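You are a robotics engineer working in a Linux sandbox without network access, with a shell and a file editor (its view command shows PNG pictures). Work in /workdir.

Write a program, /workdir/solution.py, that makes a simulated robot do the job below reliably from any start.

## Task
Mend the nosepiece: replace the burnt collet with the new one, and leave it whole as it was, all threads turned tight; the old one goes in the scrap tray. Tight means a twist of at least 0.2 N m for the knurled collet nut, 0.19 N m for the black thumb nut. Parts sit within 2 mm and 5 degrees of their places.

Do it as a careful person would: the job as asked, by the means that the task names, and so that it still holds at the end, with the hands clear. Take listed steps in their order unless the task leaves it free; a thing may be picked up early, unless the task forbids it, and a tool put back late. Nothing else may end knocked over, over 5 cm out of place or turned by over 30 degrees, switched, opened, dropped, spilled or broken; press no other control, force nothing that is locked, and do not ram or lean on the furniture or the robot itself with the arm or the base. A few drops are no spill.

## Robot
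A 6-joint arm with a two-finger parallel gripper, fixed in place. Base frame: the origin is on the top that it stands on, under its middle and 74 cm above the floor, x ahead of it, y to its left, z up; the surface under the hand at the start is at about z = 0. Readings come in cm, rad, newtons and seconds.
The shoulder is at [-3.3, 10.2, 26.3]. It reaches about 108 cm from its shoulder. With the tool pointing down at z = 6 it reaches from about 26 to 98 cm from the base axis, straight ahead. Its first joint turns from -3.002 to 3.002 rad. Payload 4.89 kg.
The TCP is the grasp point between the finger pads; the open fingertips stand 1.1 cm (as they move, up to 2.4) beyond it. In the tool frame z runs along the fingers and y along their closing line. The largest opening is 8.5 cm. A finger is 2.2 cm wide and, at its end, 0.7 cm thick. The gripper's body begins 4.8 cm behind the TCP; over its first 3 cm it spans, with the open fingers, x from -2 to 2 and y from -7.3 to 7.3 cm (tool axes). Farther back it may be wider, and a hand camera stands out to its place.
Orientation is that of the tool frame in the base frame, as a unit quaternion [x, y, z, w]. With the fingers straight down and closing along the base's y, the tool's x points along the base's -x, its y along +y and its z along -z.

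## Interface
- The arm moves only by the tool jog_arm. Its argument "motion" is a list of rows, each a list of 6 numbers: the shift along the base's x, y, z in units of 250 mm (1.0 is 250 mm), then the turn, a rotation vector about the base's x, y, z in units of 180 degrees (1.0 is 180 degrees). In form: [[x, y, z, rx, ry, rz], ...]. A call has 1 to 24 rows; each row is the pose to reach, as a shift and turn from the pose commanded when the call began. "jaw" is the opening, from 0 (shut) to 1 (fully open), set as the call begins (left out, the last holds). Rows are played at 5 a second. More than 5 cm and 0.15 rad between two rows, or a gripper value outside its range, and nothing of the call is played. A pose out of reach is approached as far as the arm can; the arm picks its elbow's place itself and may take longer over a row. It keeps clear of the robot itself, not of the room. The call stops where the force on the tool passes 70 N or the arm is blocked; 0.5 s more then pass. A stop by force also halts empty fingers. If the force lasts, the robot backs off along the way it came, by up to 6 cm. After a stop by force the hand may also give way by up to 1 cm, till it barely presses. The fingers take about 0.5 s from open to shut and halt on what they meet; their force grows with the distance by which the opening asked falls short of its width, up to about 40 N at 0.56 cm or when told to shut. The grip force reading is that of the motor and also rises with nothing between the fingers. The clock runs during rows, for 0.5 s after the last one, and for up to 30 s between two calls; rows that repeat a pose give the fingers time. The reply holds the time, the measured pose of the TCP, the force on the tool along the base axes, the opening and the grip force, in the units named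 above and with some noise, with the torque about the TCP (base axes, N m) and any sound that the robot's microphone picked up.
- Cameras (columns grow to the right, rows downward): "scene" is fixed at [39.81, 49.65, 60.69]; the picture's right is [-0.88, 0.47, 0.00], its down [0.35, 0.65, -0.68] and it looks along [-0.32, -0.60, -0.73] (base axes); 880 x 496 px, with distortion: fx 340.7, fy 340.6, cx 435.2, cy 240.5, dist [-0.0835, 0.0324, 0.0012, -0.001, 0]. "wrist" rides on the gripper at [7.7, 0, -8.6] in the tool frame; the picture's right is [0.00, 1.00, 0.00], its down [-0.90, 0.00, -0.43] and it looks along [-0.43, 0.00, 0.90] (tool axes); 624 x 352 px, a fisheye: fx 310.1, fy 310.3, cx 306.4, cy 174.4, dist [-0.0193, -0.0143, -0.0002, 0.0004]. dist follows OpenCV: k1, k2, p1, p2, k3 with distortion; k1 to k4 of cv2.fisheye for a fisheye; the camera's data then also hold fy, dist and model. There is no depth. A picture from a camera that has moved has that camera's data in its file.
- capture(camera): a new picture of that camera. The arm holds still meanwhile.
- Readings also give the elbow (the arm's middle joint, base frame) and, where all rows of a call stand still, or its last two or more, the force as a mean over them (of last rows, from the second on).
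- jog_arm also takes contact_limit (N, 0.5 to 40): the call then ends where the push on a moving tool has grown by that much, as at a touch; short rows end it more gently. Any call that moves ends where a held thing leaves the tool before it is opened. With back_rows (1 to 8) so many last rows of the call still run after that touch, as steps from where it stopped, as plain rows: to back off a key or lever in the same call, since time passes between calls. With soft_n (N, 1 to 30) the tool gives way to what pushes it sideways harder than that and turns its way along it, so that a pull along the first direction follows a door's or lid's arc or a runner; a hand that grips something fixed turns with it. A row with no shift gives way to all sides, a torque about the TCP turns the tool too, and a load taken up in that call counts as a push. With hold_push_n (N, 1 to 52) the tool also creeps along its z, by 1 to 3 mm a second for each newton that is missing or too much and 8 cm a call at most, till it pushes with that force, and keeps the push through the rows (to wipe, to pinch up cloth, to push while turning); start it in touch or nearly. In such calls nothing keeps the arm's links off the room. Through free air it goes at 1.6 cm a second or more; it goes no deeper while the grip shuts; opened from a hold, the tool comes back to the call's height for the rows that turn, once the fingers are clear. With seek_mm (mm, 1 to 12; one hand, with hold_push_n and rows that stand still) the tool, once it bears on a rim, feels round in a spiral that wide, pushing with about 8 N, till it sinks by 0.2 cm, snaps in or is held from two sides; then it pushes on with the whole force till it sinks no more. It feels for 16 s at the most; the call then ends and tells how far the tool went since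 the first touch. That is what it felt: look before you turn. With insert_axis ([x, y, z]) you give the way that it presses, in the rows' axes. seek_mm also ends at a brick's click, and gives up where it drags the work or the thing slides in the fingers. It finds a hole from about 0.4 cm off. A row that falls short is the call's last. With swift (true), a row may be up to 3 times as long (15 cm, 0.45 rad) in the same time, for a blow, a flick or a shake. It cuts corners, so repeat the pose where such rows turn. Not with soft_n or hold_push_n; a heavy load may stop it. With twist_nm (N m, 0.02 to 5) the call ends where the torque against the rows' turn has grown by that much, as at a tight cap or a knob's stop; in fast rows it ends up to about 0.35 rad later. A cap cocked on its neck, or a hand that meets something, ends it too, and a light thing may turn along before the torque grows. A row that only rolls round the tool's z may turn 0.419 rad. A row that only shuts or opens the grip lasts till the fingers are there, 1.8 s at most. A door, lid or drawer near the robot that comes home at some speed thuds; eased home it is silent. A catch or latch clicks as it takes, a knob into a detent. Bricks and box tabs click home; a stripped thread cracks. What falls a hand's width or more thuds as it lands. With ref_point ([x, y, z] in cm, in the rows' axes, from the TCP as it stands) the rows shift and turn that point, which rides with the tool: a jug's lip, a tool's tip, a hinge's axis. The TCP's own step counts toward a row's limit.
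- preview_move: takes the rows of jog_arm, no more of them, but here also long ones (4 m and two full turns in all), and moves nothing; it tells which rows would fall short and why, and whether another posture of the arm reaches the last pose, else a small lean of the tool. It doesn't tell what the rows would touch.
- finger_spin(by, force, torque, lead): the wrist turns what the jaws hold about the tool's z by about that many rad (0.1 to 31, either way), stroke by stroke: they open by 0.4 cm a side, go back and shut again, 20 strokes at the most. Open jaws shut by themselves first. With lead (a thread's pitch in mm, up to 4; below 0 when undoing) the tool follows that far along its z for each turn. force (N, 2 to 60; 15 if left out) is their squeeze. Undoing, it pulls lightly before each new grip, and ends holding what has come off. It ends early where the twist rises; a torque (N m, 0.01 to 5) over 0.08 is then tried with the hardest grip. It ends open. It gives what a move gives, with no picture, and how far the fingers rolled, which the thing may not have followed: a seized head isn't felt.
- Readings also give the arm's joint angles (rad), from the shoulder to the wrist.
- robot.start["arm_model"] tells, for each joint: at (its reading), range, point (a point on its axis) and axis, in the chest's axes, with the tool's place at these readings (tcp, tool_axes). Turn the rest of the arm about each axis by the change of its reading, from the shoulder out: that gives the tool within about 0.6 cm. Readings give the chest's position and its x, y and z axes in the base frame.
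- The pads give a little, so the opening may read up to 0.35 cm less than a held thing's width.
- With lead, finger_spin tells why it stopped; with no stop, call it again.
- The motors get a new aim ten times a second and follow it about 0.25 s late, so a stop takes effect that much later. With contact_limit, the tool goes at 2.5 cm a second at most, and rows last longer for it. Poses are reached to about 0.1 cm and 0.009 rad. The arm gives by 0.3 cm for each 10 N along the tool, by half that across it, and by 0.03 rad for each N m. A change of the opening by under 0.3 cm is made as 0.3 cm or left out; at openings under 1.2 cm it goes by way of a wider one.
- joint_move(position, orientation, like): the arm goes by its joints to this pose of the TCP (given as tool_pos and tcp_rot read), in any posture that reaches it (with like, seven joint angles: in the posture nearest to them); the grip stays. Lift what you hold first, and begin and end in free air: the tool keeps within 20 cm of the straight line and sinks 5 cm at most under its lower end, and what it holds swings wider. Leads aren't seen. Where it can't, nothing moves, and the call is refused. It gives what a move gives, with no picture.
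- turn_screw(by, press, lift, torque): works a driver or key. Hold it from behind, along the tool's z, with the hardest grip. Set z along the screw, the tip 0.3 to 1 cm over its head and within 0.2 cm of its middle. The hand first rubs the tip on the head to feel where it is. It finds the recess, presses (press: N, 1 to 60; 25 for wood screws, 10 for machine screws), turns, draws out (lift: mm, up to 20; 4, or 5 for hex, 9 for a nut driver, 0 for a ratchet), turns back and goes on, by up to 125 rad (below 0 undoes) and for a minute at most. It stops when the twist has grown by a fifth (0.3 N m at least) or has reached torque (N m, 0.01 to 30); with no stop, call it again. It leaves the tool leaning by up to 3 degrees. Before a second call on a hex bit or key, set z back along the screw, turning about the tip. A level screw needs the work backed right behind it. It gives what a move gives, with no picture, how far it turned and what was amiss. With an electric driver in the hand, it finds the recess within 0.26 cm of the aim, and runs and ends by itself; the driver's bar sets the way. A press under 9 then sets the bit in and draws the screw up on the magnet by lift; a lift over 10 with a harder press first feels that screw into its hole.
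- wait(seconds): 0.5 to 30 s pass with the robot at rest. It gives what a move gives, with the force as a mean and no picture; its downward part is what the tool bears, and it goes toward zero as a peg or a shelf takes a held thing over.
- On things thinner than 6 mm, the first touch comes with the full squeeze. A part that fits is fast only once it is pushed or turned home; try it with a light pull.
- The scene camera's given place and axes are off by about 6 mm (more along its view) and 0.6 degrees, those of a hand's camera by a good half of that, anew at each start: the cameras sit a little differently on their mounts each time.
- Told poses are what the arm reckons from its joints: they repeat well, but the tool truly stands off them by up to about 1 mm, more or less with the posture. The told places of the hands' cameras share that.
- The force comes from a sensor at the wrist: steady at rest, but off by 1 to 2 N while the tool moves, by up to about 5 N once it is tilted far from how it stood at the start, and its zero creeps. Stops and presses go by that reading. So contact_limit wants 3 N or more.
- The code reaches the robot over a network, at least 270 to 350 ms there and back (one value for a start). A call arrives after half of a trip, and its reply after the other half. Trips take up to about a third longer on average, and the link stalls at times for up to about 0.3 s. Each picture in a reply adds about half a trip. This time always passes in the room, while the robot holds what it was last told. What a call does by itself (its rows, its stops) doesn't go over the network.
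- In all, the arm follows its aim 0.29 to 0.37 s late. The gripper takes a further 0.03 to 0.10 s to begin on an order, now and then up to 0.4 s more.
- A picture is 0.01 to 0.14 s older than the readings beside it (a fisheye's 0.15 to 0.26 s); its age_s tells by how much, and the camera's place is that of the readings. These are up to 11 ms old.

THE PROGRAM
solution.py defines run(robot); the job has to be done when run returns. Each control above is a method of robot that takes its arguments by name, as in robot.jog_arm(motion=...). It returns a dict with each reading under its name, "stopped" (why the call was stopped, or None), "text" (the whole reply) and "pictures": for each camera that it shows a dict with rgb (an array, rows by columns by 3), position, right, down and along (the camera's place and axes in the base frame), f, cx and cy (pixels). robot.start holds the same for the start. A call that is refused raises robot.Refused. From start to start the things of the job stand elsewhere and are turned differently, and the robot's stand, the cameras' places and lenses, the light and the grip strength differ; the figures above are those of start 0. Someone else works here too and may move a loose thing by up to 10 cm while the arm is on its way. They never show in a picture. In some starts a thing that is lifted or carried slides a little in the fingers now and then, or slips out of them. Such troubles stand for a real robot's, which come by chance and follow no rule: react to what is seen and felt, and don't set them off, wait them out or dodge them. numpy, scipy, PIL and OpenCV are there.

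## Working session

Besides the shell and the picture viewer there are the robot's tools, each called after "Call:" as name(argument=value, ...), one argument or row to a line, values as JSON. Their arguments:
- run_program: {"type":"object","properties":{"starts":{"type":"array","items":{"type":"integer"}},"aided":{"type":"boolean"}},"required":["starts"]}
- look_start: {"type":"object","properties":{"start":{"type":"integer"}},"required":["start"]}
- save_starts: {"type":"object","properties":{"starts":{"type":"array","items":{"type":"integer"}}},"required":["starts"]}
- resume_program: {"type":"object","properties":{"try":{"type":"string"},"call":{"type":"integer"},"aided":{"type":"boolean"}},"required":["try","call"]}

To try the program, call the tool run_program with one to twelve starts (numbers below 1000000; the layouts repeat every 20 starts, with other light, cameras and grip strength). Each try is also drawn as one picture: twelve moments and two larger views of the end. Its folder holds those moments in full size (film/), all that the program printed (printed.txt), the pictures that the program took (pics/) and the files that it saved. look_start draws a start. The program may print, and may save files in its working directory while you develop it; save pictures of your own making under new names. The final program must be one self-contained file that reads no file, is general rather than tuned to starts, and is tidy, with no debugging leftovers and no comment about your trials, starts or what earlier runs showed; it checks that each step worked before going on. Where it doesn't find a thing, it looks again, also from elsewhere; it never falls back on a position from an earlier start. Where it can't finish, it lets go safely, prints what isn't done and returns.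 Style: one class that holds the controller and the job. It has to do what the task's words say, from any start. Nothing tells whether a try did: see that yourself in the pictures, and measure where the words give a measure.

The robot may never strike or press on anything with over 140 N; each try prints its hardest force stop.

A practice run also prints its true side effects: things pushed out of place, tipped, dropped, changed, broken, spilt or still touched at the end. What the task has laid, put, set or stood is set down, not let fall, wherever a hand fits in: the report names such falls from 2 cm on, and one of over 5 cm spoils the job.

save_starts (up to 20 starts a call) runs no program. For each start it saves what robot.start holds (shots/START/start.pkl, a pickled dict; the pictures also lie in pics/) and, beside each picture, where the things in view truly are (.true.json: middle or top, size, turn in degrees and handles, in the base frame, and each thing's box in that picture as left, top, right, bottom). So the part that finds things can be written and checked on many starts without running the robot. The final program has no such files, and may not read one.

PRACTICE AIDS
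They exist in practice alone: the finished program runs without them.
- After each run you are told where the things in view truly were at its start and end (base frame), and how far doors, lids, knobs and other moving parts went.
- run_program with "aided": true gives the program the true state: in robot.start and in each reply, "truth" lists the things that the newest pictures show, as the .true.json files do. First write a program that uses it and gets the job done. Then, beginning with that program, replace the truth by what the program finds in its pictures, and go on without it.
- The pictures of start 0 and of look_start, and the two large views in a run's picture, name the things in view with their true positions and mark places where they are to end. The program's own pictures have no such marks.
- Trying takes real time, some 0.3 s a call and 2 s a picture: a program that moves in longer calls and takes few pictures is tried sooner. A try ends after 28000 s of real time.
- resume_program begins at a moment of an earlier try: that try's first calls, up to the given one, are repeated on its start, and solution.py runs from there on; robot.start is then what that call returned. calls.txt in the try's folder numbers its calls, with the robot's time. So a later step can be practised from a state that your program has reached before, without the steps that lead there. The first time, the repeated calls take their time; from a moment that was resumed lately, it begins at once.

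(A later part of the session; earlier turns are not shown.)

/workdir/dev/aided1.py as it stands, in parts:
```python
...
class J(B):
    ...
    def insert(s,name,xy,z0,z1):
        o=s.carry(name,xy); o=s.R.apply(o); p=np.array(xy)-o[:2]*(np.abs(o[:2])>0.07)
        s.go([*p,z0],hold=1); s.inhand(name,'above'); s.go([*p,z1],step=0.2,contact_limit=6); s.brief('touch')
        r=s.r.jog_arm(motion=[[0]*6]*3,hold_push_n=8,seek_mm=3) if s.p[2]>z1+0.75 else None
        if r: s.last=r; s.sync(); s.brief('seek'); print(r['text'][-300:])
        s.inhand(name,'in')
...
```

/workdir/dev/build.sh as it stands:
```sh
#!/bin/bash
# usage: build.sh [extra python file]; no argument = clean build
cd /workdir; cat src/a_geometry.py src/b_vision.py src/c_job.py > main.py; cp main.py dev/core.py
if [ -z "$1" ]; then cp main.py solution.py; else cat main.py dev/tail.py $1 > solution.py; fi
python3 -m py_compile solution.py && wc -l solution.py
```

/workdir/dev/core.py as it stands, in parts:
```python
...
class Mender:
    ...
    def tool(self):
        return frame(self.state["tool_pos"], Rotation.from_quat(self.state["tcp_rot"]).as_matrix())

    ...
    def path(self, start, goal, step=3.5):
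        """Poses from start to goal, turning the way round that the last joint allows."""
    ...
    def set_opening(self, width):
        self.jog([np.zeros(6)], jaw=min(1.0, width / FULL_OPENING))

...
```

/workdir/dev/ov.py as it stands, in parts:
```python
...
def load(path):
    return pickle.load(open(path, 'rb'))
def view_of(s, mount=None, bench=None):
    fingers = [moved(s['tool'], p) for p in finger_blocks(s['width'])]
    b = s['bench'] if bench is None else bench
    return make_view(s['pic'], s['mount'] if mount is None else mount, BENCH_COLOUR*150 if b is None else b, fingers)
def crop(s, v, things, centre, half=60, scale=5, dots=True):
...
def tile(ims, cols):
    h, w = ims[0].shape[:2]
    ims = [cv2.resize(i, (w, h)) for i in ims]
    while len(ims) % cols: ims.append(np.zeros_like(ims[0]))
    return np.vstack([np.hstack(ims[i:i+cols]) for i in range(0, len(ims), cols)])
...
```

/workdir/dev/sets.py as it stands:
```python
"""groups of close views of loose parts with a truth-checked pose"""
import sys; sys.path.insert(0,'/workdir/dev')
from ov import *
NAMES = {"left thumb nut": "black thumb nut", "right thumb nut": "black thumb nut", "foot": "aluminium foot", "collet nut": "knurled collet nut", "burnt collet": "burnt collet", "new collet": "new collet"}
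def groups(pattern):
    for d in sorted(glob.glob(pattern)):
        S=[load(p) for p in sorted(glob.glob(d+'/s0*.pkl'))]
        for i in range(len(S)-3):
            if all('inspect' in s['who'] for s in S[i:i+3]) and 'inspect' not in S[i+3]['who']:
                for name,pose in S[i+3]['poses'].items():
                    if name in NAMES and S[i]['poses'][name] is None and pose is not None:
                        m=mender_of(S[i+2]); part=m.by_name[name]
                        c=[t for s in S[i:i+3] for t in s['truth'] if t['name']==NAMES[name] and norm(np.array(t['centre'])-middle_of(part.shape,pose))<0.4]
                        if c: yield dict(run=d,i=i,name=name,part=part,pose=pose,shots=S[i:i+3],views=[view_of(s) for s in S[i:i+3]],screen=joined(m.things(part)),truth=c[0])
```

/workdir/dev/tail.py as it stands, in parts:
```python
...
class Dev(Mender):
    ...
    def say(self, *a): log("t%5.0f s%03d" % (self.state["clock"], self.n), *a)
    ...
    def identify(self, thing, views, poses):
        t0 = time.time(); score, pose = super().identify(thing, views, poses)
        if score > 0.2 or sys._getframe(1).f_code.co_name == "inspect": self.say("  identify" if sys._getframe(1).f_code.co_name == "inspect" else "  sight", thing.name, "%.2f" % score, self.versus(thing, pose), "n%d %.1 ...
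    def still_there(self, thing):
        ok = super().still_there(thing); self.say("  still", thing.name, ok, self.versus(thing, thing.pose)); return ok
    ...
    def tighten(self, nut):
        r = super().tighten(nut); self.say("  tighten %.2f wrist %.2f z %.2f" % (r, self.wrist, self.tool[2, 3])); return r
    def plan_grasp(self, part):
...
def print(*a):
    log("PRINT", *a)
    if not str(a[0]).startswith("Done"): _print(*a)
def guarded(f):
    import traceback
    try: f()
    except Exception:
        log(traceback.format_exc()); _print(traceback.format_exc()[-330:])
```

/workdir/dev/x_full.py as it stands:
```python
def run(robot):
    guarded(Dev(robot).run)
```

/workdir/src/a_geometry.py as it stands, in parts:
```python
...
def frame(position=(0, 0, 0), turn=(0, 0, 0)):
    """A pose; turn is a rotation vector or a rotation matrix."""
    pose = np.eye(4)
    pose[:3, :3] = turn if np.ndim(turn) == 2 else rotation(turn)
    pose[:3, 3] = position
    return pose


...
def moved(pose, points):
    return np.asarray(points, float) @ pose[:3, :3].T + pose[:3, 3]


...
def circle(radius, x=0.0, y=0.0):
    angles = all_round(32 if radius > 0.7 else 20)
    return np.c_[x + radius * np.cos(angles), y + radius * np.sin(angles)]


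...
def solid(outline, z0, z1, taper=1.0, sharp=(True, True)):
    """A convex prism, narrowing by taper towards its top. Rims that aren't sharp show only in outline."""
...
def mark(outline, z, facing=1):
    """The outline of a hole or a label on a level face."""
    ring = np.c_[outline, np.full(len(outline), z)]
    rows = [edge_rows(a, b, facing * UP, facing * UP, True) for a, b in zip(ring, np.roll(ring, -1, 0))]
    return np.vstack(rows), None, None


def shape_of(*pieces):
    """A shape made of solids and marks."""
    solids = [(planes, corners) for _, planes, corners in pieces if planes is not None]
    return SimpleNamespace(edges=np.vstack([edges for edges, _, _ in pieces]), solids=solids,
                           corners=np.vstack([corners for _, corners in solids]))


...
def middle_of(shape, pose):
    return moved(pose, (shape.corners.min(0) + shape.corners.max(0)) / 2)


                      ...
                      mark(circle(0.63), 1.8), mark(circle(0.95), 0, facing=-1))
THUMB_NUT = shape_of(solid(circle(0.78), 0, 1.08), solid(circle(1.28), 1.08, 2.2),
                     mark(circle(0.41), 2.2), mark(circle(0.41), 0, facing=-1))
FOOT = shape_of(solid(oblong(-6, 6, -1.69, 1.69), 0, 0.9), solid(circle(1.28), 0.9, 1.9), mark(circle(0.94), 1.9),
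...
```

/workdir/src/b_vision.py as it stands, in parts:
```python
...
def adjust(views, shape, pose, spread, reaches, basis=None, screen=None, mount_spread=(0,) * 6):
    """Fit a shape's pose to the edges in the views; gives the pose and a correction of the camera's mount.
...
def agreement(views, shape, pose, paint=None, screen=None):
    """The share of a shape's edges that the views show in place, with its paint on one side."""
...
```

Call:
run_program(
  starts=[0,2,4,6,9,12],
  aided=true,
)

```text
start 0: the program ran to its end; ended at 25 s after 11 calls; force stops 0; side effects: none; picture: runs/015_start0/film.png
truly, at the start (base frame, cm): new collet middle [73.3, 19.8, 2.0], turned 127.0 degrees; aluminium foot middle [75.0, 10.0, 7.6], turned -180.0 degrees; knurled collet nut middle [75.0, 10.0, 5.1], turned -180.0 degrees; black thumb nut middle [79.8, 10.0, 8.6], turned -180.0 degrees; black thumb nut middle [70.2, 10.0, 8.6], turned -180.0 degrees; gun scrap top [51.2, -3.4, 0.4], turned -152.0 degrees
truly, at the end (base frame, cm): new collet middle [73.3, 19.8, 2.0], turned 127.0 degrees; aluminium foot middle [75.0, 10.0, 7.6], turned -180.0 degrees; knurled collet nut middle [75.0, 10.0, 5.1], turned -180.0 degrees; black thumb nut middle [79.8, 10.0, 8.6], turned -180.0 degrees; black thumb nut middle [70.2, 10.0, 8.6], turned -180.0 degrees; burnt collet middle [75.0, 10.0, 5.6], turned -180.0 degrees; gun scrap top [51.2, -3.4, 0.4], turned -152.0 degrees; white collet holder middle [55.0, 12.0, 1.1], turned 180.0 degrees
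                        ~~~~~~^^^^^^^^^^^^^^^^^^^^^^^^^^^^^^^
  File "solution.py", line 872, in <lambda>
    return [pose for score, pose in sorted(fits, key=lambda fit: -fit[0]) if score > 0.7 * GOOD_FIT]
                                                                  ~~~^^^
TypeError: 'NoneType' object is not subscriptable

start 2: the program ran to its end; ended at 23 s after 11 calls; force stops 0; side effects: none; picture: runs/015_start2/film.png
truly, at the start (base frame, cm): new collet middle [64.0, 4.5, 2.0], turned -108.0 degrees; aluminium foot middle [80.0, -5.0, 7.6], turned 0.0 degrees; knurled collet nut middle [80.0, -5.0, 5.1], turned 0.0 degrees; black thumb nut middle [75.2, -5.0, 8.6], turned 0.0 degrees; black thumb nut middle [84.8, -5.0, 8.6], turned 0.0 degrees; gun scrap top [96.3, 14.7, 0.4], turned -9.0 degrees; leaflet middle [57.1, 20.2, 13.3], turned -6.0 degrees
truly, at the end (base frame, cm): new collet middle [64.0, 4.5, 2.0], turned -108.0 degrees; aluminium foot middle [80.0, -5.0, 7.6], turned 0.0 degrees; knurled collet nut middle [80.0, -5.0, 5.1], turned 0.0 degrees; black thumb nut middle [75.2, -5.0, 8.6], turned 0.0 degrees; black thumb nut middle [84.8, -5.0, 8.6], turned 0.0 degrees; burnt collet middle [80.0, -5.0, 5.6], turned 0.0 degrees; gun scrap top [96.3, 14.7, 0.4], turned -9.0 degrees; white collet holder middle [100.0, -7.0, 1.1], turned 0.0 degrees; scrap tray middle [96.3, 14.7, 1.5], turned -9.0 degrees; leaflet middle [57.1, 20.2, 13.3], turned -6.0 degrees
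                        ~~~~~~^^^^^^^^^^^^^^^^^^^^^^^^^^^^^^^
  File "solution.py", line 872, in <lambda>
    return [pose for score, pose in sorted(fits, key=lambda fit: -fit[0]) if score > 0.7 * GOOD_FIT]
                                                                  ~~~^^^
TypeError: 'NoneType' object is not subscriptable

start 4: the program ran to its end; ended at 23 s after 11 calls; force stops 0; side effects: none; picture: runs/015_start4/film.png
truly, at the start (base frame, cm): new collet middle [57.5, 4.4, 2.0], turned 78.0 degrees; aluminium foot middle [75.0, -5.0, 7.6], turned -180.0 degrees; knurled collet nut middle [75.0, -5.0, 5.1], turned -180.0 degrees; black thumb nut middle [79.8, -5.0, 8.6], turned -180.0 degrees; black thumb nut middle [70.2, -5.0, 8.6], turned -180.0 degrees; gun scrap top [62.3, -17.9, 0.4], turned 146.0 degrees; white collet holder middle [55.0, -3.0, 1.1], turned 180.0 degrees
truly, at the end (base frame, cm): new collet middle [57.5, 4.4, 2.0], turned 78.0 degrees; aluminium foot middle [75.0, -5.0, 7.6], turned -180.0 degrees; knurled collet nut middle [75.0, -5.0, 5.1], turned -180.0 degrees; black thumb nut middle [79.8, -5.0, 8.6], turned -180.0 degrees; black thumb nut middle [70.2, -5.0, 8.6], turned -180.0 degrees; burnt collet middle [75.0, -5.0, 5.6], turned -180.0 degrees; gun scrap top [62.3, -17.9, 0.4], turned 146.0 degrees; leaflet middle [97.0, -24.1, 13.3], turned -172.0 degrees; scrap tray middle [62.3, -17.9, 1.5], turned 146.0 degrees; white collet holder middle [55.0, -3.0, 1.1], turned 180.0 degrees
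                        ~~~~~~^^^^^^^^^^^^^^^^^^^^^^^^^^^^^^^
  File "solution.py", line 872, in <lambda>
    return [pose for score, pose in sorted(fits, key=lambda fit: -fit[0]) if score > 0.7 * GOOD_FIT]
                                                                  ~~~^^^
TypeError: 'NoneType' object is not subscriptable

start 6: the program ran to its end; ended at 24 s after 11 calls; force stops 0; side effects: none; picture: runs/015_start6/film.png
truly, at the start (base frame, cm): new collet middle [58.8, 15.1, 0.8], turned 167.0 degrees; aluminium foot middle [75.0, 0.0, 7.6], turned -180.0 degrees; knurled collet nut middle [75.0, 0.0, 5.1], turned -180.0 degrees; black thumb nut middle [79.8, 0.0, 8.6], turned -180.0 degrees; black thumb nut middle [70.2, 0.0, 8.6], turned -180.0 degrees; gun scrap top [53.8, -5.7, 0.4], turned 176.0 degrees; scrap tray middle [53.8, -5.7, 1.5], turned 176.0 degrees; two-way radio middle [28.0, -39.0, 9.3], turned -168.0 degrees; pencil middle [51.0, -42.0, 0.4], turned -168.0 degrees; white collet holder middle [58.0, 7.0, 1.1], turned 165.0 degrees
truly, at the end (base frame, cm): new collet middle [58.8, 15.1, 0.8], turned 167.0 degrees; aluminium foot middle [75.0, 0.0, 7.6], turned -180.0 degrees; knurled collet nut middle [75.0, 0.0, 5.1], turned -180.0 degrees; black thumb nut middle [79.8, 0.0, 8.6], turned -180.0 degrees; black thumb nut middle [70.2, 0.0, 8.6], turned -180.0 degrees; burnt collet middle [75.0, 0.0, 5.6], turned -180.0 degrees; gun scrap top [53.8, -5.7, 0.4], turned 176.0 degrees; white collet holder middle [58.0, 7.0, 1.1], turned 165.0 degrees; leaflet middle [92.0, -28.4, 13.3], turned 174.0 degrees
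                        ~~~~~~^^^^^^^^^^^^^^^^^^^^^^^^^^^^^^^
  File "solution.py", line 872, in <lambda>
    return [pose for score, pose in sorted(fits, key=lambda fit: -fit[0]) if score > 0.7 * GOOD_FIT]
                                                                  ~~~^^^
TypeError: 'NoneType' object is not subscriptable

start 9: the program ran to its end; ended at 25 s after 11 calls; force stops 0; side effects: none; picture: runs/015_start9/film.png
truly, at the start (base frame, cm): new collet middle [68.1, 16.1, 2.0], turned -130.0 degrees; aluminium foot middle [75.0, 0.0, 7.6], turned -180.0 degrees; knurled collet nut middle [75.0, 0.0, 5.1], turned -180.0 degrees; black thumb nut middle [79.8, 0.0, 8.6], turned -180.0 degrees; black thumb nut middle [70.2, 0.0, 8.6], turned -180.0 degrees; gun scrap top [50.0, -9.3, 0.4], turned -178.0 degrees; white collet holder middle [55.0, 2.0, 1.1], turned -180.0 degrees; scrap tray middle [50.0, -9.3, 1.5], turned -178.0 degrees
truly, at the end (base frame, cm): new collet middle [68.1, 16.1, 2.0], turned -130.0 degrees; aluminium foot middle [75.0, 0.0, 7.6], turned -180.0 degrees; knurled collet nut middle [75.0, 0.0, 5.1], turned -180.0 degrees; black thumb nut middle [79.8, 0.0, 8.6], turned -180.0 degrees; black thumb nut middle [70.2, 0.0, 8.6], turned -180.0 degrees; burnt collet middle [75.0, 0.0, 5.6], turned -180.0 degrees; gun scrap top [50.0, -9.3, 0.4], turned -178.0 degrees; leaflet middle [95.5, -23.1, 13.3], turned -177.0 degrees; white collet holder middle [55.0, 2.0, 1.1], turned -180.0 degrees
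                        ~~~~~~^^^^^^^^^^^^^^^^^^^^^^^^^^^^^^^
  File "solution.py", line 872, in <lambda>
    return [pose for score, pose in sorted(fits, key=lambda fit: -fit[0]) if score > 0.7 * GOOD_FIT]
                                                                  ~~~^^^
TypeError: 'NoneType' object is not subscriptable

start 12: the program ran to its end; ended at 25 s after 11 calls; force stops 0; side effects: none; picture: runs/015_start12/film.png
truly, at the start (base frame, cm): new collet middle [31.6, -78.2, 2.0], turned -111.0 degrees; aluminium foot middle [20.0, -75.0, 7.5], turned 90.0 degrees; knurled collet nut middle [20.0, -75.0, 5.1], turned 90.0 degrees; black thumb nut middle [20.0, -79.8, 8.6], turned 90.0 degrees; black thumb nut middle [20.0, -70.2, 8.6], turned 90.0 degrees; gun scrap top [6.3, -58.5, 0.4], turned 83.0 degrees; scrap tray middle [6.3, -58.5, 1.5], turned 83.0 degrees; white collet holder middle [22.0, -55.0, 1.1], turned 90.0 degrees; two-way radio middle [-19.0, -28.0, 9.2], turned 102.0 degrees
truly, at the end (base frame, cm): new collet middle [31.6, -78.2, 2.0], turned -111.0 degrees; aluminium foot middle [20.0, -75.0, 7.5], turned 90.0 degrees; black thumb nut middle [20.0, -79.8, 8.6], turned 90.0 degrees; black thumb nut middle [20.0, -70.2, 8.6], turned 90.0 degrees; burnt collet middle [20.0, -75.0, 5.6], turned 90.0 degrees; gun scrap top [6.3, -58.5, 0.4], turned 83.0 degrees; leaflet middle [-1.4, -98.0, 13.3], turned 80.0 degrees; white collet holder middle [22.0, -55.0, 1.1], turned 90.0 degrees; scrap tray middle [6.3, -58.5, 1.5], turned 83.0 degrees
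                        ~~~~~~^^^^^^^^^^^^^^^^^^^^^^^^^^^^^^^
  File "solution.py", line 872, in <lambda>
    return [pose for score, pose in sorted(fits, key=lambda fit: -fit[0]) if score > 0.7 * GOOD_FIT]
                                                                  ~~~^^^
TypeError: 'NoneType' object is not subscriptable
```

```bash
cd /workdir && python3 - <<'EOF'
p='dev/tail.py'; s=open(p).read()
s=s.replace('''(len(poses), time.time() - t0)); return score, pose''','''(len(poses), time.time() - t0))
        return score, pose''')
open(p,'w').write(s)
EOF
dev/build.sh dev/x_full.py; python3 -m pyflakes solution.py 2>/dev/null | head
```

```text
1395 solution.py
```

Call:
run_program(
  starts=[2,4,6,12],
  aided=true,
)

```text
start 2: the program ran to its end; ended at 1328 s after 629 calls; force stops 0; side effects: none; picture: runs/016_start2/film.png
truly, at the start (base frame, cm): new collet middle [64.0, 4.5, 2.0], turned -108.0 degrees; aluminium foot middle [80.0, -5.0, 7.6], turned 0.0 degrees; knurled collet nut middle [80.0, -5.0, 5.1], turned 0.0 degrees; black thumb nut middle [75.2, -5.0, 8.6], turned 0.0 degrees; black thumb nut middle [84.8, -5.0, 8.6], turned 0.0 degrees; gun scrap top [96.3, 14.7, 0.4], turned -9.0 degrees; leaflet middle [57.1, 20.2, 13.3], turned -6.0 degrees
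truly, at the end (base frame, cm): new collet middle [80.0, -5.0, 5.6], turned -153.0 degrees; aluminium foot middle [80.1, -5.0, 7.5], turned 0.0 degrees; knurled collet nut middle [80.0, -5.0, 5.1], turned 173.0 degrees; black thumb nut middle [75.2, -5.0, 8.6], turned -7.0 degrees; black thumb nut middle [84.8, -5.0, 8.6], turned -3.0 degrees; burnt collet middle [96.2, 14.6, 2.4], turned 7.0 degrees; gun scrap top [96.3, 14.7, 0.4], turned -9.0 degrees; scrap tray middle [96.3, 14.7, 1.5], turned -9.0 degrees; white collet holder middle [100.0, -7.0, 1.1], turned 0.0 degrees; pencil middle [104.0, 37.0, 0.4], turned 12.0 degrees; leaflet middle [57.1, 20.2, 13.3], turned -6.0 degrees; two-way radio middle [127.0, 34.0, 9.3], turned 12.0 degrees

start 4: the program ran to its end; ended at 1304 s after 633 calls; force stops 0; side effects: none; picture: runs/016_start4/film.png
truly, at the start (base frame, cm): new collet middle [57.5, 4.4, 2.0], turned 78.0 degrees; aluminium foot middle [75.0, -5.0, 7.6], turned -180.0 degrees; knurled collet nut middle [75.0, -5.0, 5.1], turned -180.0 degrees; black thumb nut middle [79.8, -5.0, 8.6], turned -180.0 degrees; black thumb nut middle [70.2, -5.0, 8.6], turned -180.0 degrees; gun scrap top [62.3, -17.9, 0.4], turned 146.0 degrees; white collet holder middle [55.0, -3.0, 1.1], turned 180.0 degrees
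truly, at the end (base frame, cm): aluminium foot middle [74.9, -4.9, 7.5], turned 180.0 degrees; knurled collet nut middle [75.0, -5.0, 5.1], turned 2.0 degrees; black thumb nut middle [79.8, -5.0, 8.6], turned 180.0 degrees; black thumb nut middle [70.2, -5.0, 8.6], turned 177.0 degrees; burnt collet middle [62.5, -17.9, 2.4], turned 150.0 degrees; gun scrap top [62.3, -17.9, 0.4], turned 146.0 degrees; scrap tray middle [62.3, -17.9, 1.5], turned 146.0 degrees; white collet holder middle [55.0, -3.0, 1.1], turned 180.0 degrees; pencil middle [51.0, -47.0, 0.4], turned -168.0 degrees; leaflet middle [97.0, -24.1, 13.3], turned -172.0 degrees

start 6: the program ran to its end; ended at 1456 s after 724 calls; force stops 0; side effects: none; picture: runs/016_start6/film.png
truly, at the start (base frame, cm): new collet middle [58.8, 15.1, 0.8], turned 167.0 degrees; aluminium foot middle [75.0, 0.0, 7.6], turned -180.0 degrees; knurled collet nut middle [75.0, 0.0, 5.1], turned -180.0 degrees; black thumb nut middle [79.8, 0.0, 8.6], turned -180.0 degrees; black thumb nut middle [70.2, 0.0, 8.6], turned -180.0 degrees; gun scrap top [53.8, -5.7, 0.4], turned 176.0 degrees; scrap tray middle [53.8, -5.7, 1.5], turned 176.0 degrees; two-way radio middle [28.0, -39.0, 9.3], turned -168.0 degrees; pencil middle [51.0, -42.0, 0.4], turned -168.0 degrees; white collet holder middle [58.0, 7.0, 1.1], turned 165.0 degrees
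truly, at the end (base frame, cm): aluminium foot middle [74.9, 0.1, 7.5], turned -180.0 degrees; knurled collet nut middle [75.0, 0.0, 5.1], turned 1.0 degrees; black thumb nut middle [79.8, 0.0, 8.6], turned 176.0 degrees; black thumb nut middle [70.2, 0.0, 8.6], turned 175.0 degrees; burnt collet middle [54.0, -5.7, 2.4], turned 149.0 degrees; gun scrap top [53.8, -5.7, 0.4], turned 176.0 degrees; scrap tray middle [53.8, -5.7, 1.5], turned 176.0 degrees; white collet holder middle [58.0, 7.0, 1.1], turned 165.0 degrees; pencil middle [51.0, -42.0, 0.4], turned -168.0 degrees

start 12: the program ran to its end; ended at 1363 s after 638 calls; force stops 0; side effects: none; picture: runs/016_start12/film.png
truly, at the start (base frame, cm): new collet middle [31.6, -78.2, 2.0], turned -111.0 degrees; aluminium foot middle [20.0, -75.0, 7.5], turned 90.0 degrees; knurled collet nut middle [20.0, -75.0, 5.1], turned 90.0 degrees; black thumb nut middle [20.0, -79.8, 8.6], turned 90.0 degrees; black thumb nut middle [20.0, -70.2, 8.6], turned 90.0 degrees; gun scrap top [6.3, -58.5, 0.4], turned 83.0 degrees; scrap tray middle [6.3, -58.5, 1.5], turned 83.0 degrees; white collet holder middle [22.0, -55.0, 1.1], turned 90.0 degrees; two-way radio middle [-19.0, -28.0, 9.2], turned 102.0 degrees
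truly, at the end (base frame, cm): aluminium foot middle [20.1, -75.0, 7.5], turned 90.0 degrees; knurled collet nut middle [20.0, -75.0, 5.1], turned -86.0 degrees; black thumb nut middle [20.0, -79.8, 8.6], turned 84.0 degrees; black thumb nut middle [20.0, -70.2, 8.6], turned 83.0 degrees; burnt collet middle [6.1, -58.3, 2.4], turned 75.0 degrees; gun scrap top [6.3, -58.5, 0.4], turned 83.0 degrees; scrap tray middle [6.3, -58.5, 1.5], turned 83.0 degrees; white collet holder middle [22.0, -55.0, 1.1], turned 90.0 degrees; pencil middle [-22.0, -51.0, 0.4], turned 102.0 degrees; two-way radio middle [-19.0, -28.0, 9.2], turned 102.0 degrees; leaflet middle [-1.4, -98.0, 13.3], turned 80.0 degrees
Trying again: the right thumb nut has moved.
```

```bash
cd /workdir; sed -n '/== put_on new/,$p' runs/016_start6/log.txt | grep -v "still\|settle\|PRINT" | cut -c1-165; for s in 2 4 12; do echo; sed -n '/== put_on new/,$p' runs/016_start$s/log.txt | grep "grip\|gauge\|felt\|tighten\|free" | cut -c1-165; done
```

```text
t  511 s020 == put_on new collet calls 226
t  529 s023   identify new collet 0.50 at [ 16.19 -15.05   0.83] tilt 95 err [-0.03 -0.03  0.02] true tilt 97 n37 2.1s
t  529 s023   plan new collet w 1.2 z 2.64 slant 0 pitch 95 [3.06 0.   1.64] q6 -1.27 intr 0.00 0.4s
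t  562 s026   grip new collet [3.   0.   1.62] 95.3 -> same at [ 13.73 -16.     7.86] tilt 90 err [ 0.12 -0.08 -0.04] true tilt 91
t  569 s026   felt 4 z 2.71 base 0.82 [-0.2, 1.0, 0.0]
t  570 s026   release new collet at [ 13.72 -16.01   0.82] tilt 90
t  589 s029   identify new collet 0.47 at [ 13.68 -16.06   0.84] tilt 96 err [-0.02 -0.01  0.04] true tilt 97 n37 1.2s
t  589 s029   plan new collet w 1.2 z 2.72 slant 45 pitch 51 [ 1.83 -0.    4.18] q6 0.02 intr 0.00 0.2s
t  621 s032   grip new collet [ 1.83 -0.    4.29] 51.3 -> (array([ 1.67, -0.  ,  4.45]), '47.1') at [ 12.23 -16.04   9.03] tilt 4 err [-0.08 -0.04  0.03] true tilt 0
t  628 s032   felt 4 z 4.32 base 0.07 [-1.3, 1.0, 1.2]
t  629 s032   release new collet at [ 12.29 -16.04   2.08] tilt 0
t  650 s035   identify new collet 0.70 at [ 12.37 -16.07   2.01] tilt 0 err [-0.01 -0.    0.01] true tilt 0 n37 1.2s
t  650 s035   plan new collet w 1.2 z 4.69 slant 0 pitch 0 [0.   0.   4.68] q6 0.05 intr 0.00 1.1s
t  680 s038   grip new collet [0.03 0.   4.7 ] 0.2 -> same at [ 0.01 -0.03  7.85] tilt 0 err [ 0.   -0.    0.03] true tilt 0
t  688 s038   felt 5 z 9.56 base 4.86 [-0.4, 0.7, -1.1]
t  693 s038   felt 5 z 9.55 base 4.85 [-0.6, -0.4, -1.2]
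t  701 s038   felt 5 z 9.71 base 5.01 [0.2, 0.8, -0.2]
t  711 s038   felt 5 z 8.34 base 3.64 [0.5, 0.5, 0.5]
t  716 s038   release new collet at [0.05 0.04 5.66] tilt 0
t  734 s041   identify new collet 0.67 at [ 0.04 -0.01  5.65] tilt 0 err [-0.03  0.08  0.03] true tilt 0 n39 2.0s
t  734 s041 == screw_on collet nut calls 326
t  752 s044   identify collet nut 0.76 at [-18.    -9.09   0.87] tilt 0 err [-0.02  0.03 -0.03] true tilt 0 n37 1.3s
t  752 s044   plan collet nut w 3.0 z 2.83 slant 0 pitch 0 [0.   0.   2.86] q6 -0.05 intr 0.00 0.8s
t  787 s047   grip collet nut [0.  0.  2.8] 0.6 -> (array([-0.03,  0.  ,  2.93]), '0.8') at [ 0.03 -0.04  9.15] tilt 1 err [-0.12  0.01 -0.08] true tilt 0
t  791 s047   felt 4 z 10.45 base 7.52 [0.0, 1.0, 0.3]
t  792 s047   gauge [-0.03  0.    2.93] -> [0.02 0.   2.85]
t  801 s047   felt 5 z 9.23 base 6.38 [-0.1, 0.8, 0.2]
t  802 s047   felt 8 z 9.18 base 6.33 [0.2, 0.8, -0.7]
t  813 s047   felt 5 z 9.13 base 6.28 [-0.1, 0.5, -0.1]
t  815 s047   felt 8 z 9.13 base 6.28 [-0.6, 0.3, 0.4]
t  825 s047   felt 5 z 9.16 base 6.31 [-0.1, 0.7, -0.2]
t  827 s047   felt 8 z 9.13 base 6.28 [-0.1, -0.1, -0.3]
t  838 s047   felt 5 z 7.52 base 4.67 [-0.2, 0.0, 0.3]
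t  855 s047   free? False before 2.2 pull -6.5 rest -0.7 z 7.37
t  856 s047   release collet nut at [0.11 0.08 5.45] tilt 0
t  922 s047   tighten 0.41 wrist 0.62 z 7.00
t  942 s050   identify collet nut 0.67 at [0.02 0.02 5.14] tilt 0 err [-0.01  0.05  0.01] true tilt 0 n39 1.9s
t  942 s050 == put_on foot calls 425
t  960 s053   identify foot 0.74 at [ -5.08 -20.22   0.91] tilt 0 err [ 0.02  0.02 -0.08] true tilt 0 n37 2.4s
t  960 s053   plan foot w 3.4 z 2.48 slant 0 pitch 0 [0.   0.   2.51] q6 0.09 intr 0.00 0.1s
t  985 s056   grip foot [0.   0.   2.48] 0.3 -> same at [ 0.01 -0.04 10.02] tilt 0 err [-0.  0. -0.] true tilt 0
t  994 s056   felt 5 z 9.08 base 6.60 [-1.0, 0.8, 1.2]
t  998 s056   release foot at [0.04 0.   7.57] tilt 0
t 1017 s059   identify foot 0.79 at [ 0.05 -0.06  7.55] tilt 0 err [ 0.06  0.03 -0.08] true tilt 0 n39 2.0s
t 1017 s059 == screw_on left thumb nut calls 454
t 1035 s062   identify left thumb nut 0.67 at [ -9.6  -11.85   1.07] tilt 0 err [ 0.07  0.06 -0.03] true tilt 0 n37 1.7s
t 1035 s062   plan left thumb nut w 2.6 z 3.15 slant 0 pitch 0 [0.   0.   3.18] q6 -0.02 intr 0.00 1.6s
t 1069 s065   grip left thumb nut [0.05 0.   3.15] 0.3 -> same at [-4.85  0.05 10.18] tilt 0 err [-0.14  0.03 -0.05] true tilt 0
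t 1073 s065   felt 5 z 11.26 base 8.11 [-1.8, -1.9, 0.4]
t 1089 s065   free? False before 3.6 pull -4.7 rest -0.2 z 11.11
t 1091 s065   release left thumb nut at [-4.66  0.1   9.09] tilt 0
t 1192 s065   tighten 0.34 wrist 0.79 z 10.55
t 1212 s068   identify left thumb nut 0.69 at [-4.81  0.02  8.57] tilt 0 err [ 0.02  0.06 -0.05] true tilt 0 n39 1.8s
t 1212 s068 == screw_on right thumb nut calls 539
t 1230 s071   identify right thumb nut 0.63 at [  4.99 -13.31   1.06] tilt 0 err [-0.03  0.07 -0.05] true tilt 0 n37 1.7s
t 1230 s071   plan right thumb nut w 2.6 z 3.13 slant 0 pitch 0 [0.   0.   3.18] q6 -0.00 intr 0.00 1.8s
t 1265 s074   grip right thumb nut [-0.04  0.    3.2 ] 0.3 -> (array([-0.09,  0.  ,  3.27]), '1.0') at [ 4.82 -0.03 10.14] tilt 1 err [-0.11 -0.02 -0.18] true tilt 1
t 1270 s074   felt 4 z 11.35 base 8.08 [-0.5, 0.5, 0.6]
t 1271 s074   gauge [-0.09  0.    3.27] -> [0.01 0.   3.12]
t 1278 s074   felt 5 z 11.27 base 8.15 [-0.9, 0.5, 0.2]
t 1294 s074   free? False before 2.5 pull -6.4 rest -0.6 z 11.13
t 1296 s074   release right thumb nut at [4.77 0.05 9.14] tilt 0
t 1394 s074   tighten 0.45 wrist 0.74 z 10.52
t 1413 s077   identify right thumb nut 0.69 at [ 4.81 -0.01  8.57] tilt 0 err [-0.    0.06 -0.06] true tilt 0 n39 1.8s
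t 1413 s077 == scrap burnt collet calls 630
t 1431 s080   identify burnt collet 0.61 at [21.02  5.66  2.47] tilt 0 err [0.02 0.04 0.02] true tilt 0 n37 2.0s
t 1448 s083   identify scrap tray 0.64 at [21.06  5.78  1.54] tilt 0 err [ 0.18 -0.08  1.1 ] true tilt None n37 2.0s

t  595 s026   grip new collet [-0.18  0.    4.67] 0.4 -> (array([-0.01, -0.  ,  4.72]), '0.5') at [-0.25 -0.07  7.86] tilt 1 err [-0.03 -0.01  0.17] true tilt 0
t  599 s026   felt 4 z 9.93 base 5.21 [0.6, 0.7, -0.1]
t  600 s026   gauge [-0.01 -0.    4.72] -> [-0.12 -0.    4.9 ]
t  609 s026   felt 5 z 8.57 base 3.67 [0.4, 0.2, 0.5]
t  689 s035   grip collet nut [0.05 0.   2.88] 0.1 -> (array([0.05, 0.  , 2.9 ]), '0.2') at [ 0.04 -0.04  9.25] tilt 1 err [-0.04  0.02  0.06] true tilt 0
t  693 s035   felt 4 z 10.56 base 7.66 [0.4, 0.5, 1.0]
t  694 s035   gauge [0.05 0.   2.9 ] -> [0.01 0.   2.96]
t  704 s035   felt 5 z 7.62 base 4.66 [0.2, 0.8, 0.4]
t  721 s035   free? False before 3.0 pull -4.9 rest -1.2 z 7.50
t  773 s035   tighten 0.42 wrist 0.18 z 7.16
t  844 s044   grip foot [-0.03  0.    2.52] 0.3 -> same at [ 0.01 -0.03 10.  ] tilt 0 err [0.03 0.03 0.01] true tilt 0
t  854 s044   felt 5 z 9.16 base 6.64 [-0.8, 0.2, 3.5]
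t  934 s053   grip left thumb nut [-0.06 -0.    3.14] 0.3 -> (array([-0.22,  0.  ,  3.37]), '1.6') at [-4.89  0.09  9.87] tilt 1 err [-0.16  0.15 -0.22] true tilt 0
t  938 s053   felt 4 z 11.41 base 8.04 [0.7, 0.5, 0.6]
t  939 s053   gauge [-0.22  0.    3.37] -> [-0.09  0.    3.18]
t  947 s053   felt 5 z 11.33 base 8.15 [0.2, 0.4, 0.3]
t  963 s053   free? False before 3.2 pull -5.4 rest -0.7 z 11.23
t 1079 s053   tighten 0.32 wrist 0.79 z 10.66
t 1154 s062   grip right thumb nut [-0.05 -0.    3.13] 0.3 -> (array([-0.2 , -0.  ,  3.37]), '1.2') at [4.69 0.06 9.88] tilt 1 err [-0.08  0.12 -0.22] true tilt 0
t 1159 s062   felt 4 z 11.39 base 8.02 [-0.1, 0.2, 0.2]
t 1160 s062   gauge [-0.2  -0.    3.37] -> [-0.06 -0.    3.16]
t 1168 s062   felt 5 z 11.36 base 8.20 [0.3, 0.3, 0.6]
t 1184 s062   free? False before 3.4 pull -4.5 rest -0.7 z 11.24
t 1264 s062   tighten 0.38 wrist 0.15 z 10.68

t  571 s026   grip new collet [0.01 0.   4.71] 0.3 -> same at [ 0.06 -0.    7.83] tilt 0 err [-0.07 -0.04  0.06] true tilt 0
t  579 s026   felt 5 z 9.60 base 4.89 [-0.3, -0.2, -0.1]
t  583 s026   felt 5 z 9.63 base 4.92 [-0.5, -1.0, 1.1]
t  593 s026   felt 5 z 8.37 base 3.66 [-0.1, -0.7, 1.1]
t  670 s035   grip collet nut [0.02 0.   2.85] 0.1 -> (array([-0.09,  0.  ,  2.87]), '0.4') at [ 0.1  -0.06  9.32] tilt 1 err [-0.01  0.01  0.05] true tilt 0
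t  674 s035   felt 4 z 10.52 base 7.65 [-0.8, -0.4, 1.0]
t  676 s035   gauge [-0.09  0.    2.87] -> [-0.12  0.    2.92]
t  683 s035   felt 5 z 9.10 base 6.18 [-0.1, -0.3, 0.0]
t  686 s035   felt 8 z 7.60 base 4.68 [-0.2, 0.1, 0.8]
t  703 s035   free? False before 4.1 pull -5.5 rest -0.5 z 7.45
t  767 s035   tighten 0.38 wrist 0.50 z 7.13
t  837 s044   grip foot [ 0.05 -0.    2.51] 0.2 -> same at [-0.02  0.    9.96] tilt 0 err [0.01 0.05 0.09] true tilt 0
t  847 s044   felt 5 z 9.15 base 6.64 [-0.9, -0.1, 0.2]
t  917 s053   grip left thumb nut [-0.02 -0.    3.14] 0.0 -> (array([-0.17, -0.  ,  3.36]), '1.1') at [-4.73 -0.05  9.86] tilt 1 err [-0.18  0.11 -0.22] true tilt 0
t  921 s053   felt 4 z 11.40 base 8.03 [-0.2, 0.1, 0.6]
t  922 s053   gauge [-0.17 -0.    3.36] -> [-0.04 -0.    3.17]
t  930 s053   felt 5 z 11.35 base 8.18 [0.0, -0.2, 0.9]
t  947 s053   free? False before 3.2 pull -4.5 rest -0.5 z 11.22
t 1042 s053   tighten 0.43 wrist 0.62 z 10.60
t 1115 s062   grip right thumb nut [-0.01 -0.    3.18] 0.3 -> (array([-0.26, -0.  ,  3.39]), '1.7') at [ 4.99 -0.13  9.81] tilt 2 err [-0.2   0.17 -0.15] true tilt 0
t 1120 s062   felt 4 z 11.41 base 8.02 [0.9, 0.6, -0.2]
t 1121 s062   gauge [-0.26 -0.    3.39] -> [-0.12 -0.    3.18]
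t 1128 s062   felt 5 z 11.36 base 8.18 [0.6, 0.4, -0.6]
t 1145 s062   free? False before 3.4 pull -6.2 rest -1.1 z 11.21
t 1240 s062   tighten 0.37 wrist 0.59 z 10.64

t  565 s026   grip new collet [-0.02 -0.    4.67] 0.2 -> same at [-0.02  0.01  7.84] tilt 0 err [-0.06 -0.02 -0.  ] true tilt 0
t  575 s026   felt 5 z 8.30 base 3.63 [-0.5, -0.4, -0.1]
t  657 s035   grip collet nut [-0.01 -0.    2.88] 0.3 -> (array([-0.04, -0.  ,  2.94]), '1.6') at [-0.04 -0.03  9.3 ] tilt 2 err [-0.02  0.05 -0.04] true tilt 0
t  661 s035   felt 4 z 10.49 base 7.55 [-1.1, -0.1, 1.1]
t  663 s035   gauge [-0.04 -0.    2.94] -> [-0.01 -0.    2.89]
t  673 s035   felt 5 z 7.55 base 4.66 [-1.1, 0.4, 0.3]
t  690 s035   free? False before 2.1 pull -6.9 rest -1.4 z 7.42
t  744 s035   tighten 0.38 wrist 0.23 z 7.01
t  816 s044   grip foot [ 0.09 -0.    2.48] 0.0 -> same at [-0.05  0.01 10.02] tilt 0 err [-0.06 -0.06 -0.02] true tilt 0
t  824 s044   felt 5 z 10.43 base 7.95 [-0.7, -0.6, -1.2]
t  835 s044   felt 5 z 9.11 base 6.63 [-0.4, -1.2, 0.8]
t  914 s053   grip left thumb nut [0.   0.   3.25] 0.4 -> (array([-0.14,  0.  ,  3.57]), '1.1') at [-4.65 -0.08  9.87] tilt 2 err [ 0.04  0.14 -0.37] true tilt 0
t  919 s053   felt 4 z 11.41 base 7.85 [-0.6, -0.3, 0.2]
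t  920 s053   gauge [-0.14  0.    3.57] -> [0.11 0.   3.18]
t  928 s053   felt 5 z 11.33 base 8.15 [-1.4, 0.1, -0.2]
t  945 s053   free? False before 3.5 pull -6.2 rest -1.2 z 11.20
t 1035 s053   tighten 0.37 wrist 0.43 z 10.68
t 1178 s072   grip right thumb nut [ 0.02 -0.    3.17] 0.3 -> (array([-0.12, -0.  ,  3.48]), '2.1') at [ 5.02 -0.05  9.76] tilt 2 err [ 0.    0.21 -0.27] true tilt 0
t 1183 s072   felt 4 z 11.36 base 7.89 [-0.5, -0.6, 0.1]
t 1184 s072   gauge [-0.12 -0.    3.48] -> [ 0.1  -0.    3.14]
t 1192 s072   felt 5 z 11.31 base 8.17 [-0.9, 0.2, 0.1]
t 1209 s072   free? False before 2.2 pull -7.2 rest -1.3 z 11.21
t 1298 s072   tighten 0.40 wrist 0.43 z 10.63
```

```bash
cd /workdir && cat > /tmp/t.py <<'EOF'
import sys; sys.path.insert(0,'/workdir/dev')
from sets import *
G=[g for g in groups('runs/016_start*') if 'thumb' in g['name']][::2]+[g for g in groups('runs/014_start2') if 'thumb' in g['name']][:4]
H=[]
for p in sorted(glob.glob('runs/016_start*/s*.pkl')):
    s=load(p)
    if s['held'] and 'thumb' in s['held'] and 'lower_onto_seat' in s['who']: H.append((s,view_of(s)))
def thumb(rh,z1,r,c,rb,rb2):
    return shape_of(solid(circle(rh),0,z1),solid(circle(r),z1,2.2-c,sharp=(True,False)),solid(circle(r),2.2-c,2.2,taper=(r-c)/r,sharp=(False,True)),mark(circle(rb),2.2),mark(circle(rb2),0,facing=-1))
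def sc(x):
    sh=thumb(*x); out=[]
    for g in G:
        up=abs(g['pose'][2,2])>0.99
        p=adjust(g['views'],sh,g['pose'],(0.3,0.3,0.03,0,0,0) if up else (.3,.3,.05,.1,.1,.1),(2,),screen=g['screen'])[0]
        out.append(agreement(g['views'],sh,p,'black',g['screen']))
    for s,v in H:
        p=adjust([v],sh,s['tool']@s['grip'],(0.1,0,0,0,0,0),(3,2),s['tool'])[0]; out.append(agreement([v],sh,p,'black'))
    return np.array(out)
x=[0.78,1.08,1.28,0.06,0.41,0.41]; steps=[.02,.04,.02,.04,.02,.02]
best=sc(x); print(best.round(2)); best=best.mean()
for it in range(3):
    for i in range(len(x)):
        for sg in (1,-1):
            while True:
                y=list(x); y[i]+=sg*steps[i]
                if y[3]<0.01: break
                s=sc(y).mean()
                if s>best+0.001: x,best=y,s
                else: break
    steps=[s/2 for s in steps]; print(np.round(x,3),best.round(3),flush=True)
print(sc(x).round(2))
sh=thumb(*x)
for s,v in H:
    p=adjust([v],sh,s['tool']@s['grip'],(0.2,0,0.1,0,0.08,0),(7,4,3,2,2),s['tool']@frame([0,0,1.7]))[0]; print((inv(s['tool'])@p)[:3,3].round(2),s['grip'][:3,3].round(2))
cv2.imwrite('viz/g.png',tile([crop(s,v,[(sh,s['tool']@s['grip'])],middle_of(sh,s['tool']@s['grip']),55,4) for s,v in H[::3]],3))
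EOF
python3 /tmp/t.py
```

```text
[0.6  0.58 0.72 0.67 0.65 0.59 0.5  0.68 0.66 0.52 0.62 0.63 0.59 0.45
 0.5  0.34 0.59]
[0.76 1.08 1.28 0.1  0.41 0.41] 0.587
[0.77 1.08 1.29 0.1  0.41 0.41] 0.596
[0.77 1.08 1.29 0.1  0.41 0.41] 0.596
[0.57 0.56 0.72 0.67 0.67 0.6  0.51 0.68 0.66 0.56 0.66 0.68 0.64 0.49
 0.51 0.35 0.59]
[0.   0.   3.29] [0.   0.   3.25]
[ 0.04 -0.    3.17] [ 0.02 -0.    3.17]
[-0.07 -0.    3.16] [-0.06 -0.    3.14]
[-0.03 -0.    3.14] [-0.05 -0.    3.13]
[-0.01  0.    3.13] [-0.02 -0.    3.14]
[-0.1   0.    3.15] [-0.01 -0.    3.18]
[ 0.08 -0.    3.15] [0.05 0.   3.15]
[-0.01 -0.    3.14] [-0.04  0.    3.2 ]
```

View /workdir/viz/g.png

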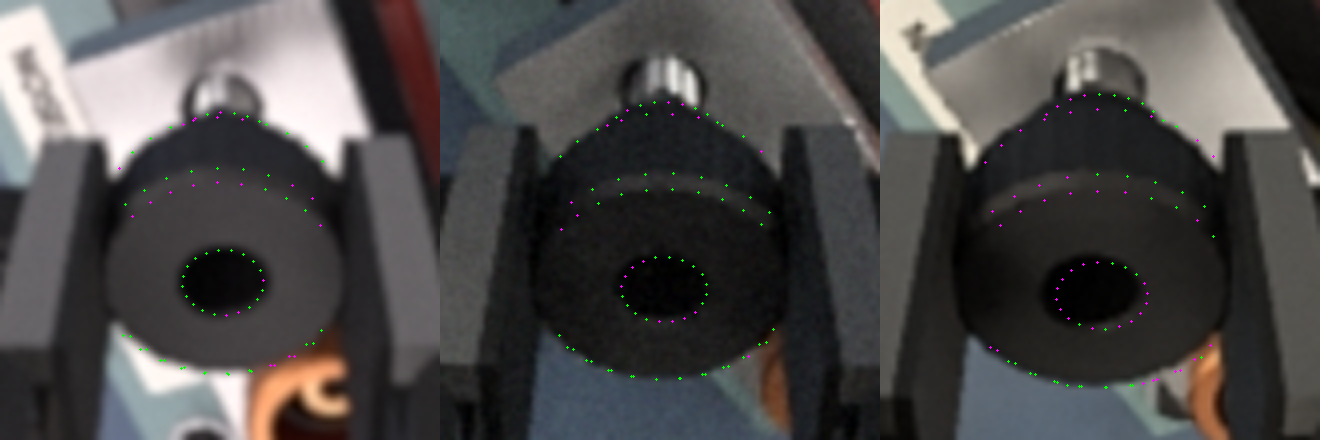

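```bash
cd /workdir && python3 - <<'EOF'
p='src/a_geometry.py'; s=open(p).read()
old="THUMB_NUT = shape_of(solid(circle(0.78), 0, 1.08), solid(circle(1.28), 1.08, 2.2),\n"
assert old in s
s=s.replace(old,"""THUMB_NUT = shape_of(solid(circle(0.77), 0, 1.08), solid(circle(1.29), 1.08, 2.1, sharp=(True, False)),
                     solid(circle(1.29), 2.1, 2.2, taper=0.92, sharp=(False, True)),
""")
open(p,'w').write(s)
p='dev/tail.py'; s=open(p).read()
s=s.replace('''        r = super().tighten(nut); self.say("  tighten %.2f wrist %.2f z %.2f" % (r, self.wrist, self.tool[2, 3])); return r''',
'''        self.ts = []; r = super().tighten(nut); self.say("  tighten %.2f wrist %.2f z %.2f" % (r, self.wrist, self.tool[2, 3]), np.array(self.ts)); return r
    ts = []
    def roll(self, *a, **k):
        r = super().roll(*a, **k); self.ts.append(self.state["wrist_torque"][2]); return r''')
open(p,'w').write(s)
open('dev/x_drop.py','w').write('''
import random
class Drop(Dev):
    """practice only: lets go of carried parts at random moments, to exercise the recovery"""
    drops = 0
    def follow(self, poses, **o):
        who = sys._getframe(1).f_code.co_name
        if self.held and who == "travel" and sys._getframe(2).f_code.co_name in ("park", "scrap", "lower_onto_seat") and self.drops < 7 and random.random() < 0.3:
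            k = random.randint(0, len(poses) - 1); part = self.held; self.drops += 1
            super().follow(poses[:k + 1]); self.held = None
            self.say("  DROP", part.name, moved(inv(self.stand), self.tool[:3, 3]))
            super().follow(poses[k:k + 4], jaw=(self.held_width + 0.7) / 8.5)
            part.pose, part.last, part.mounted = None, self.tool[:3, 3], False
            self.set_opening(0)
            raise InterruptedError("dropped " + part.name)
        return super().follow(poses, **o)
def run(robot):
    guarded(Drop(robot).run)
''')
EOF
dev/build.sh dev/x_full.py
```

```text
1399 solution.py
```

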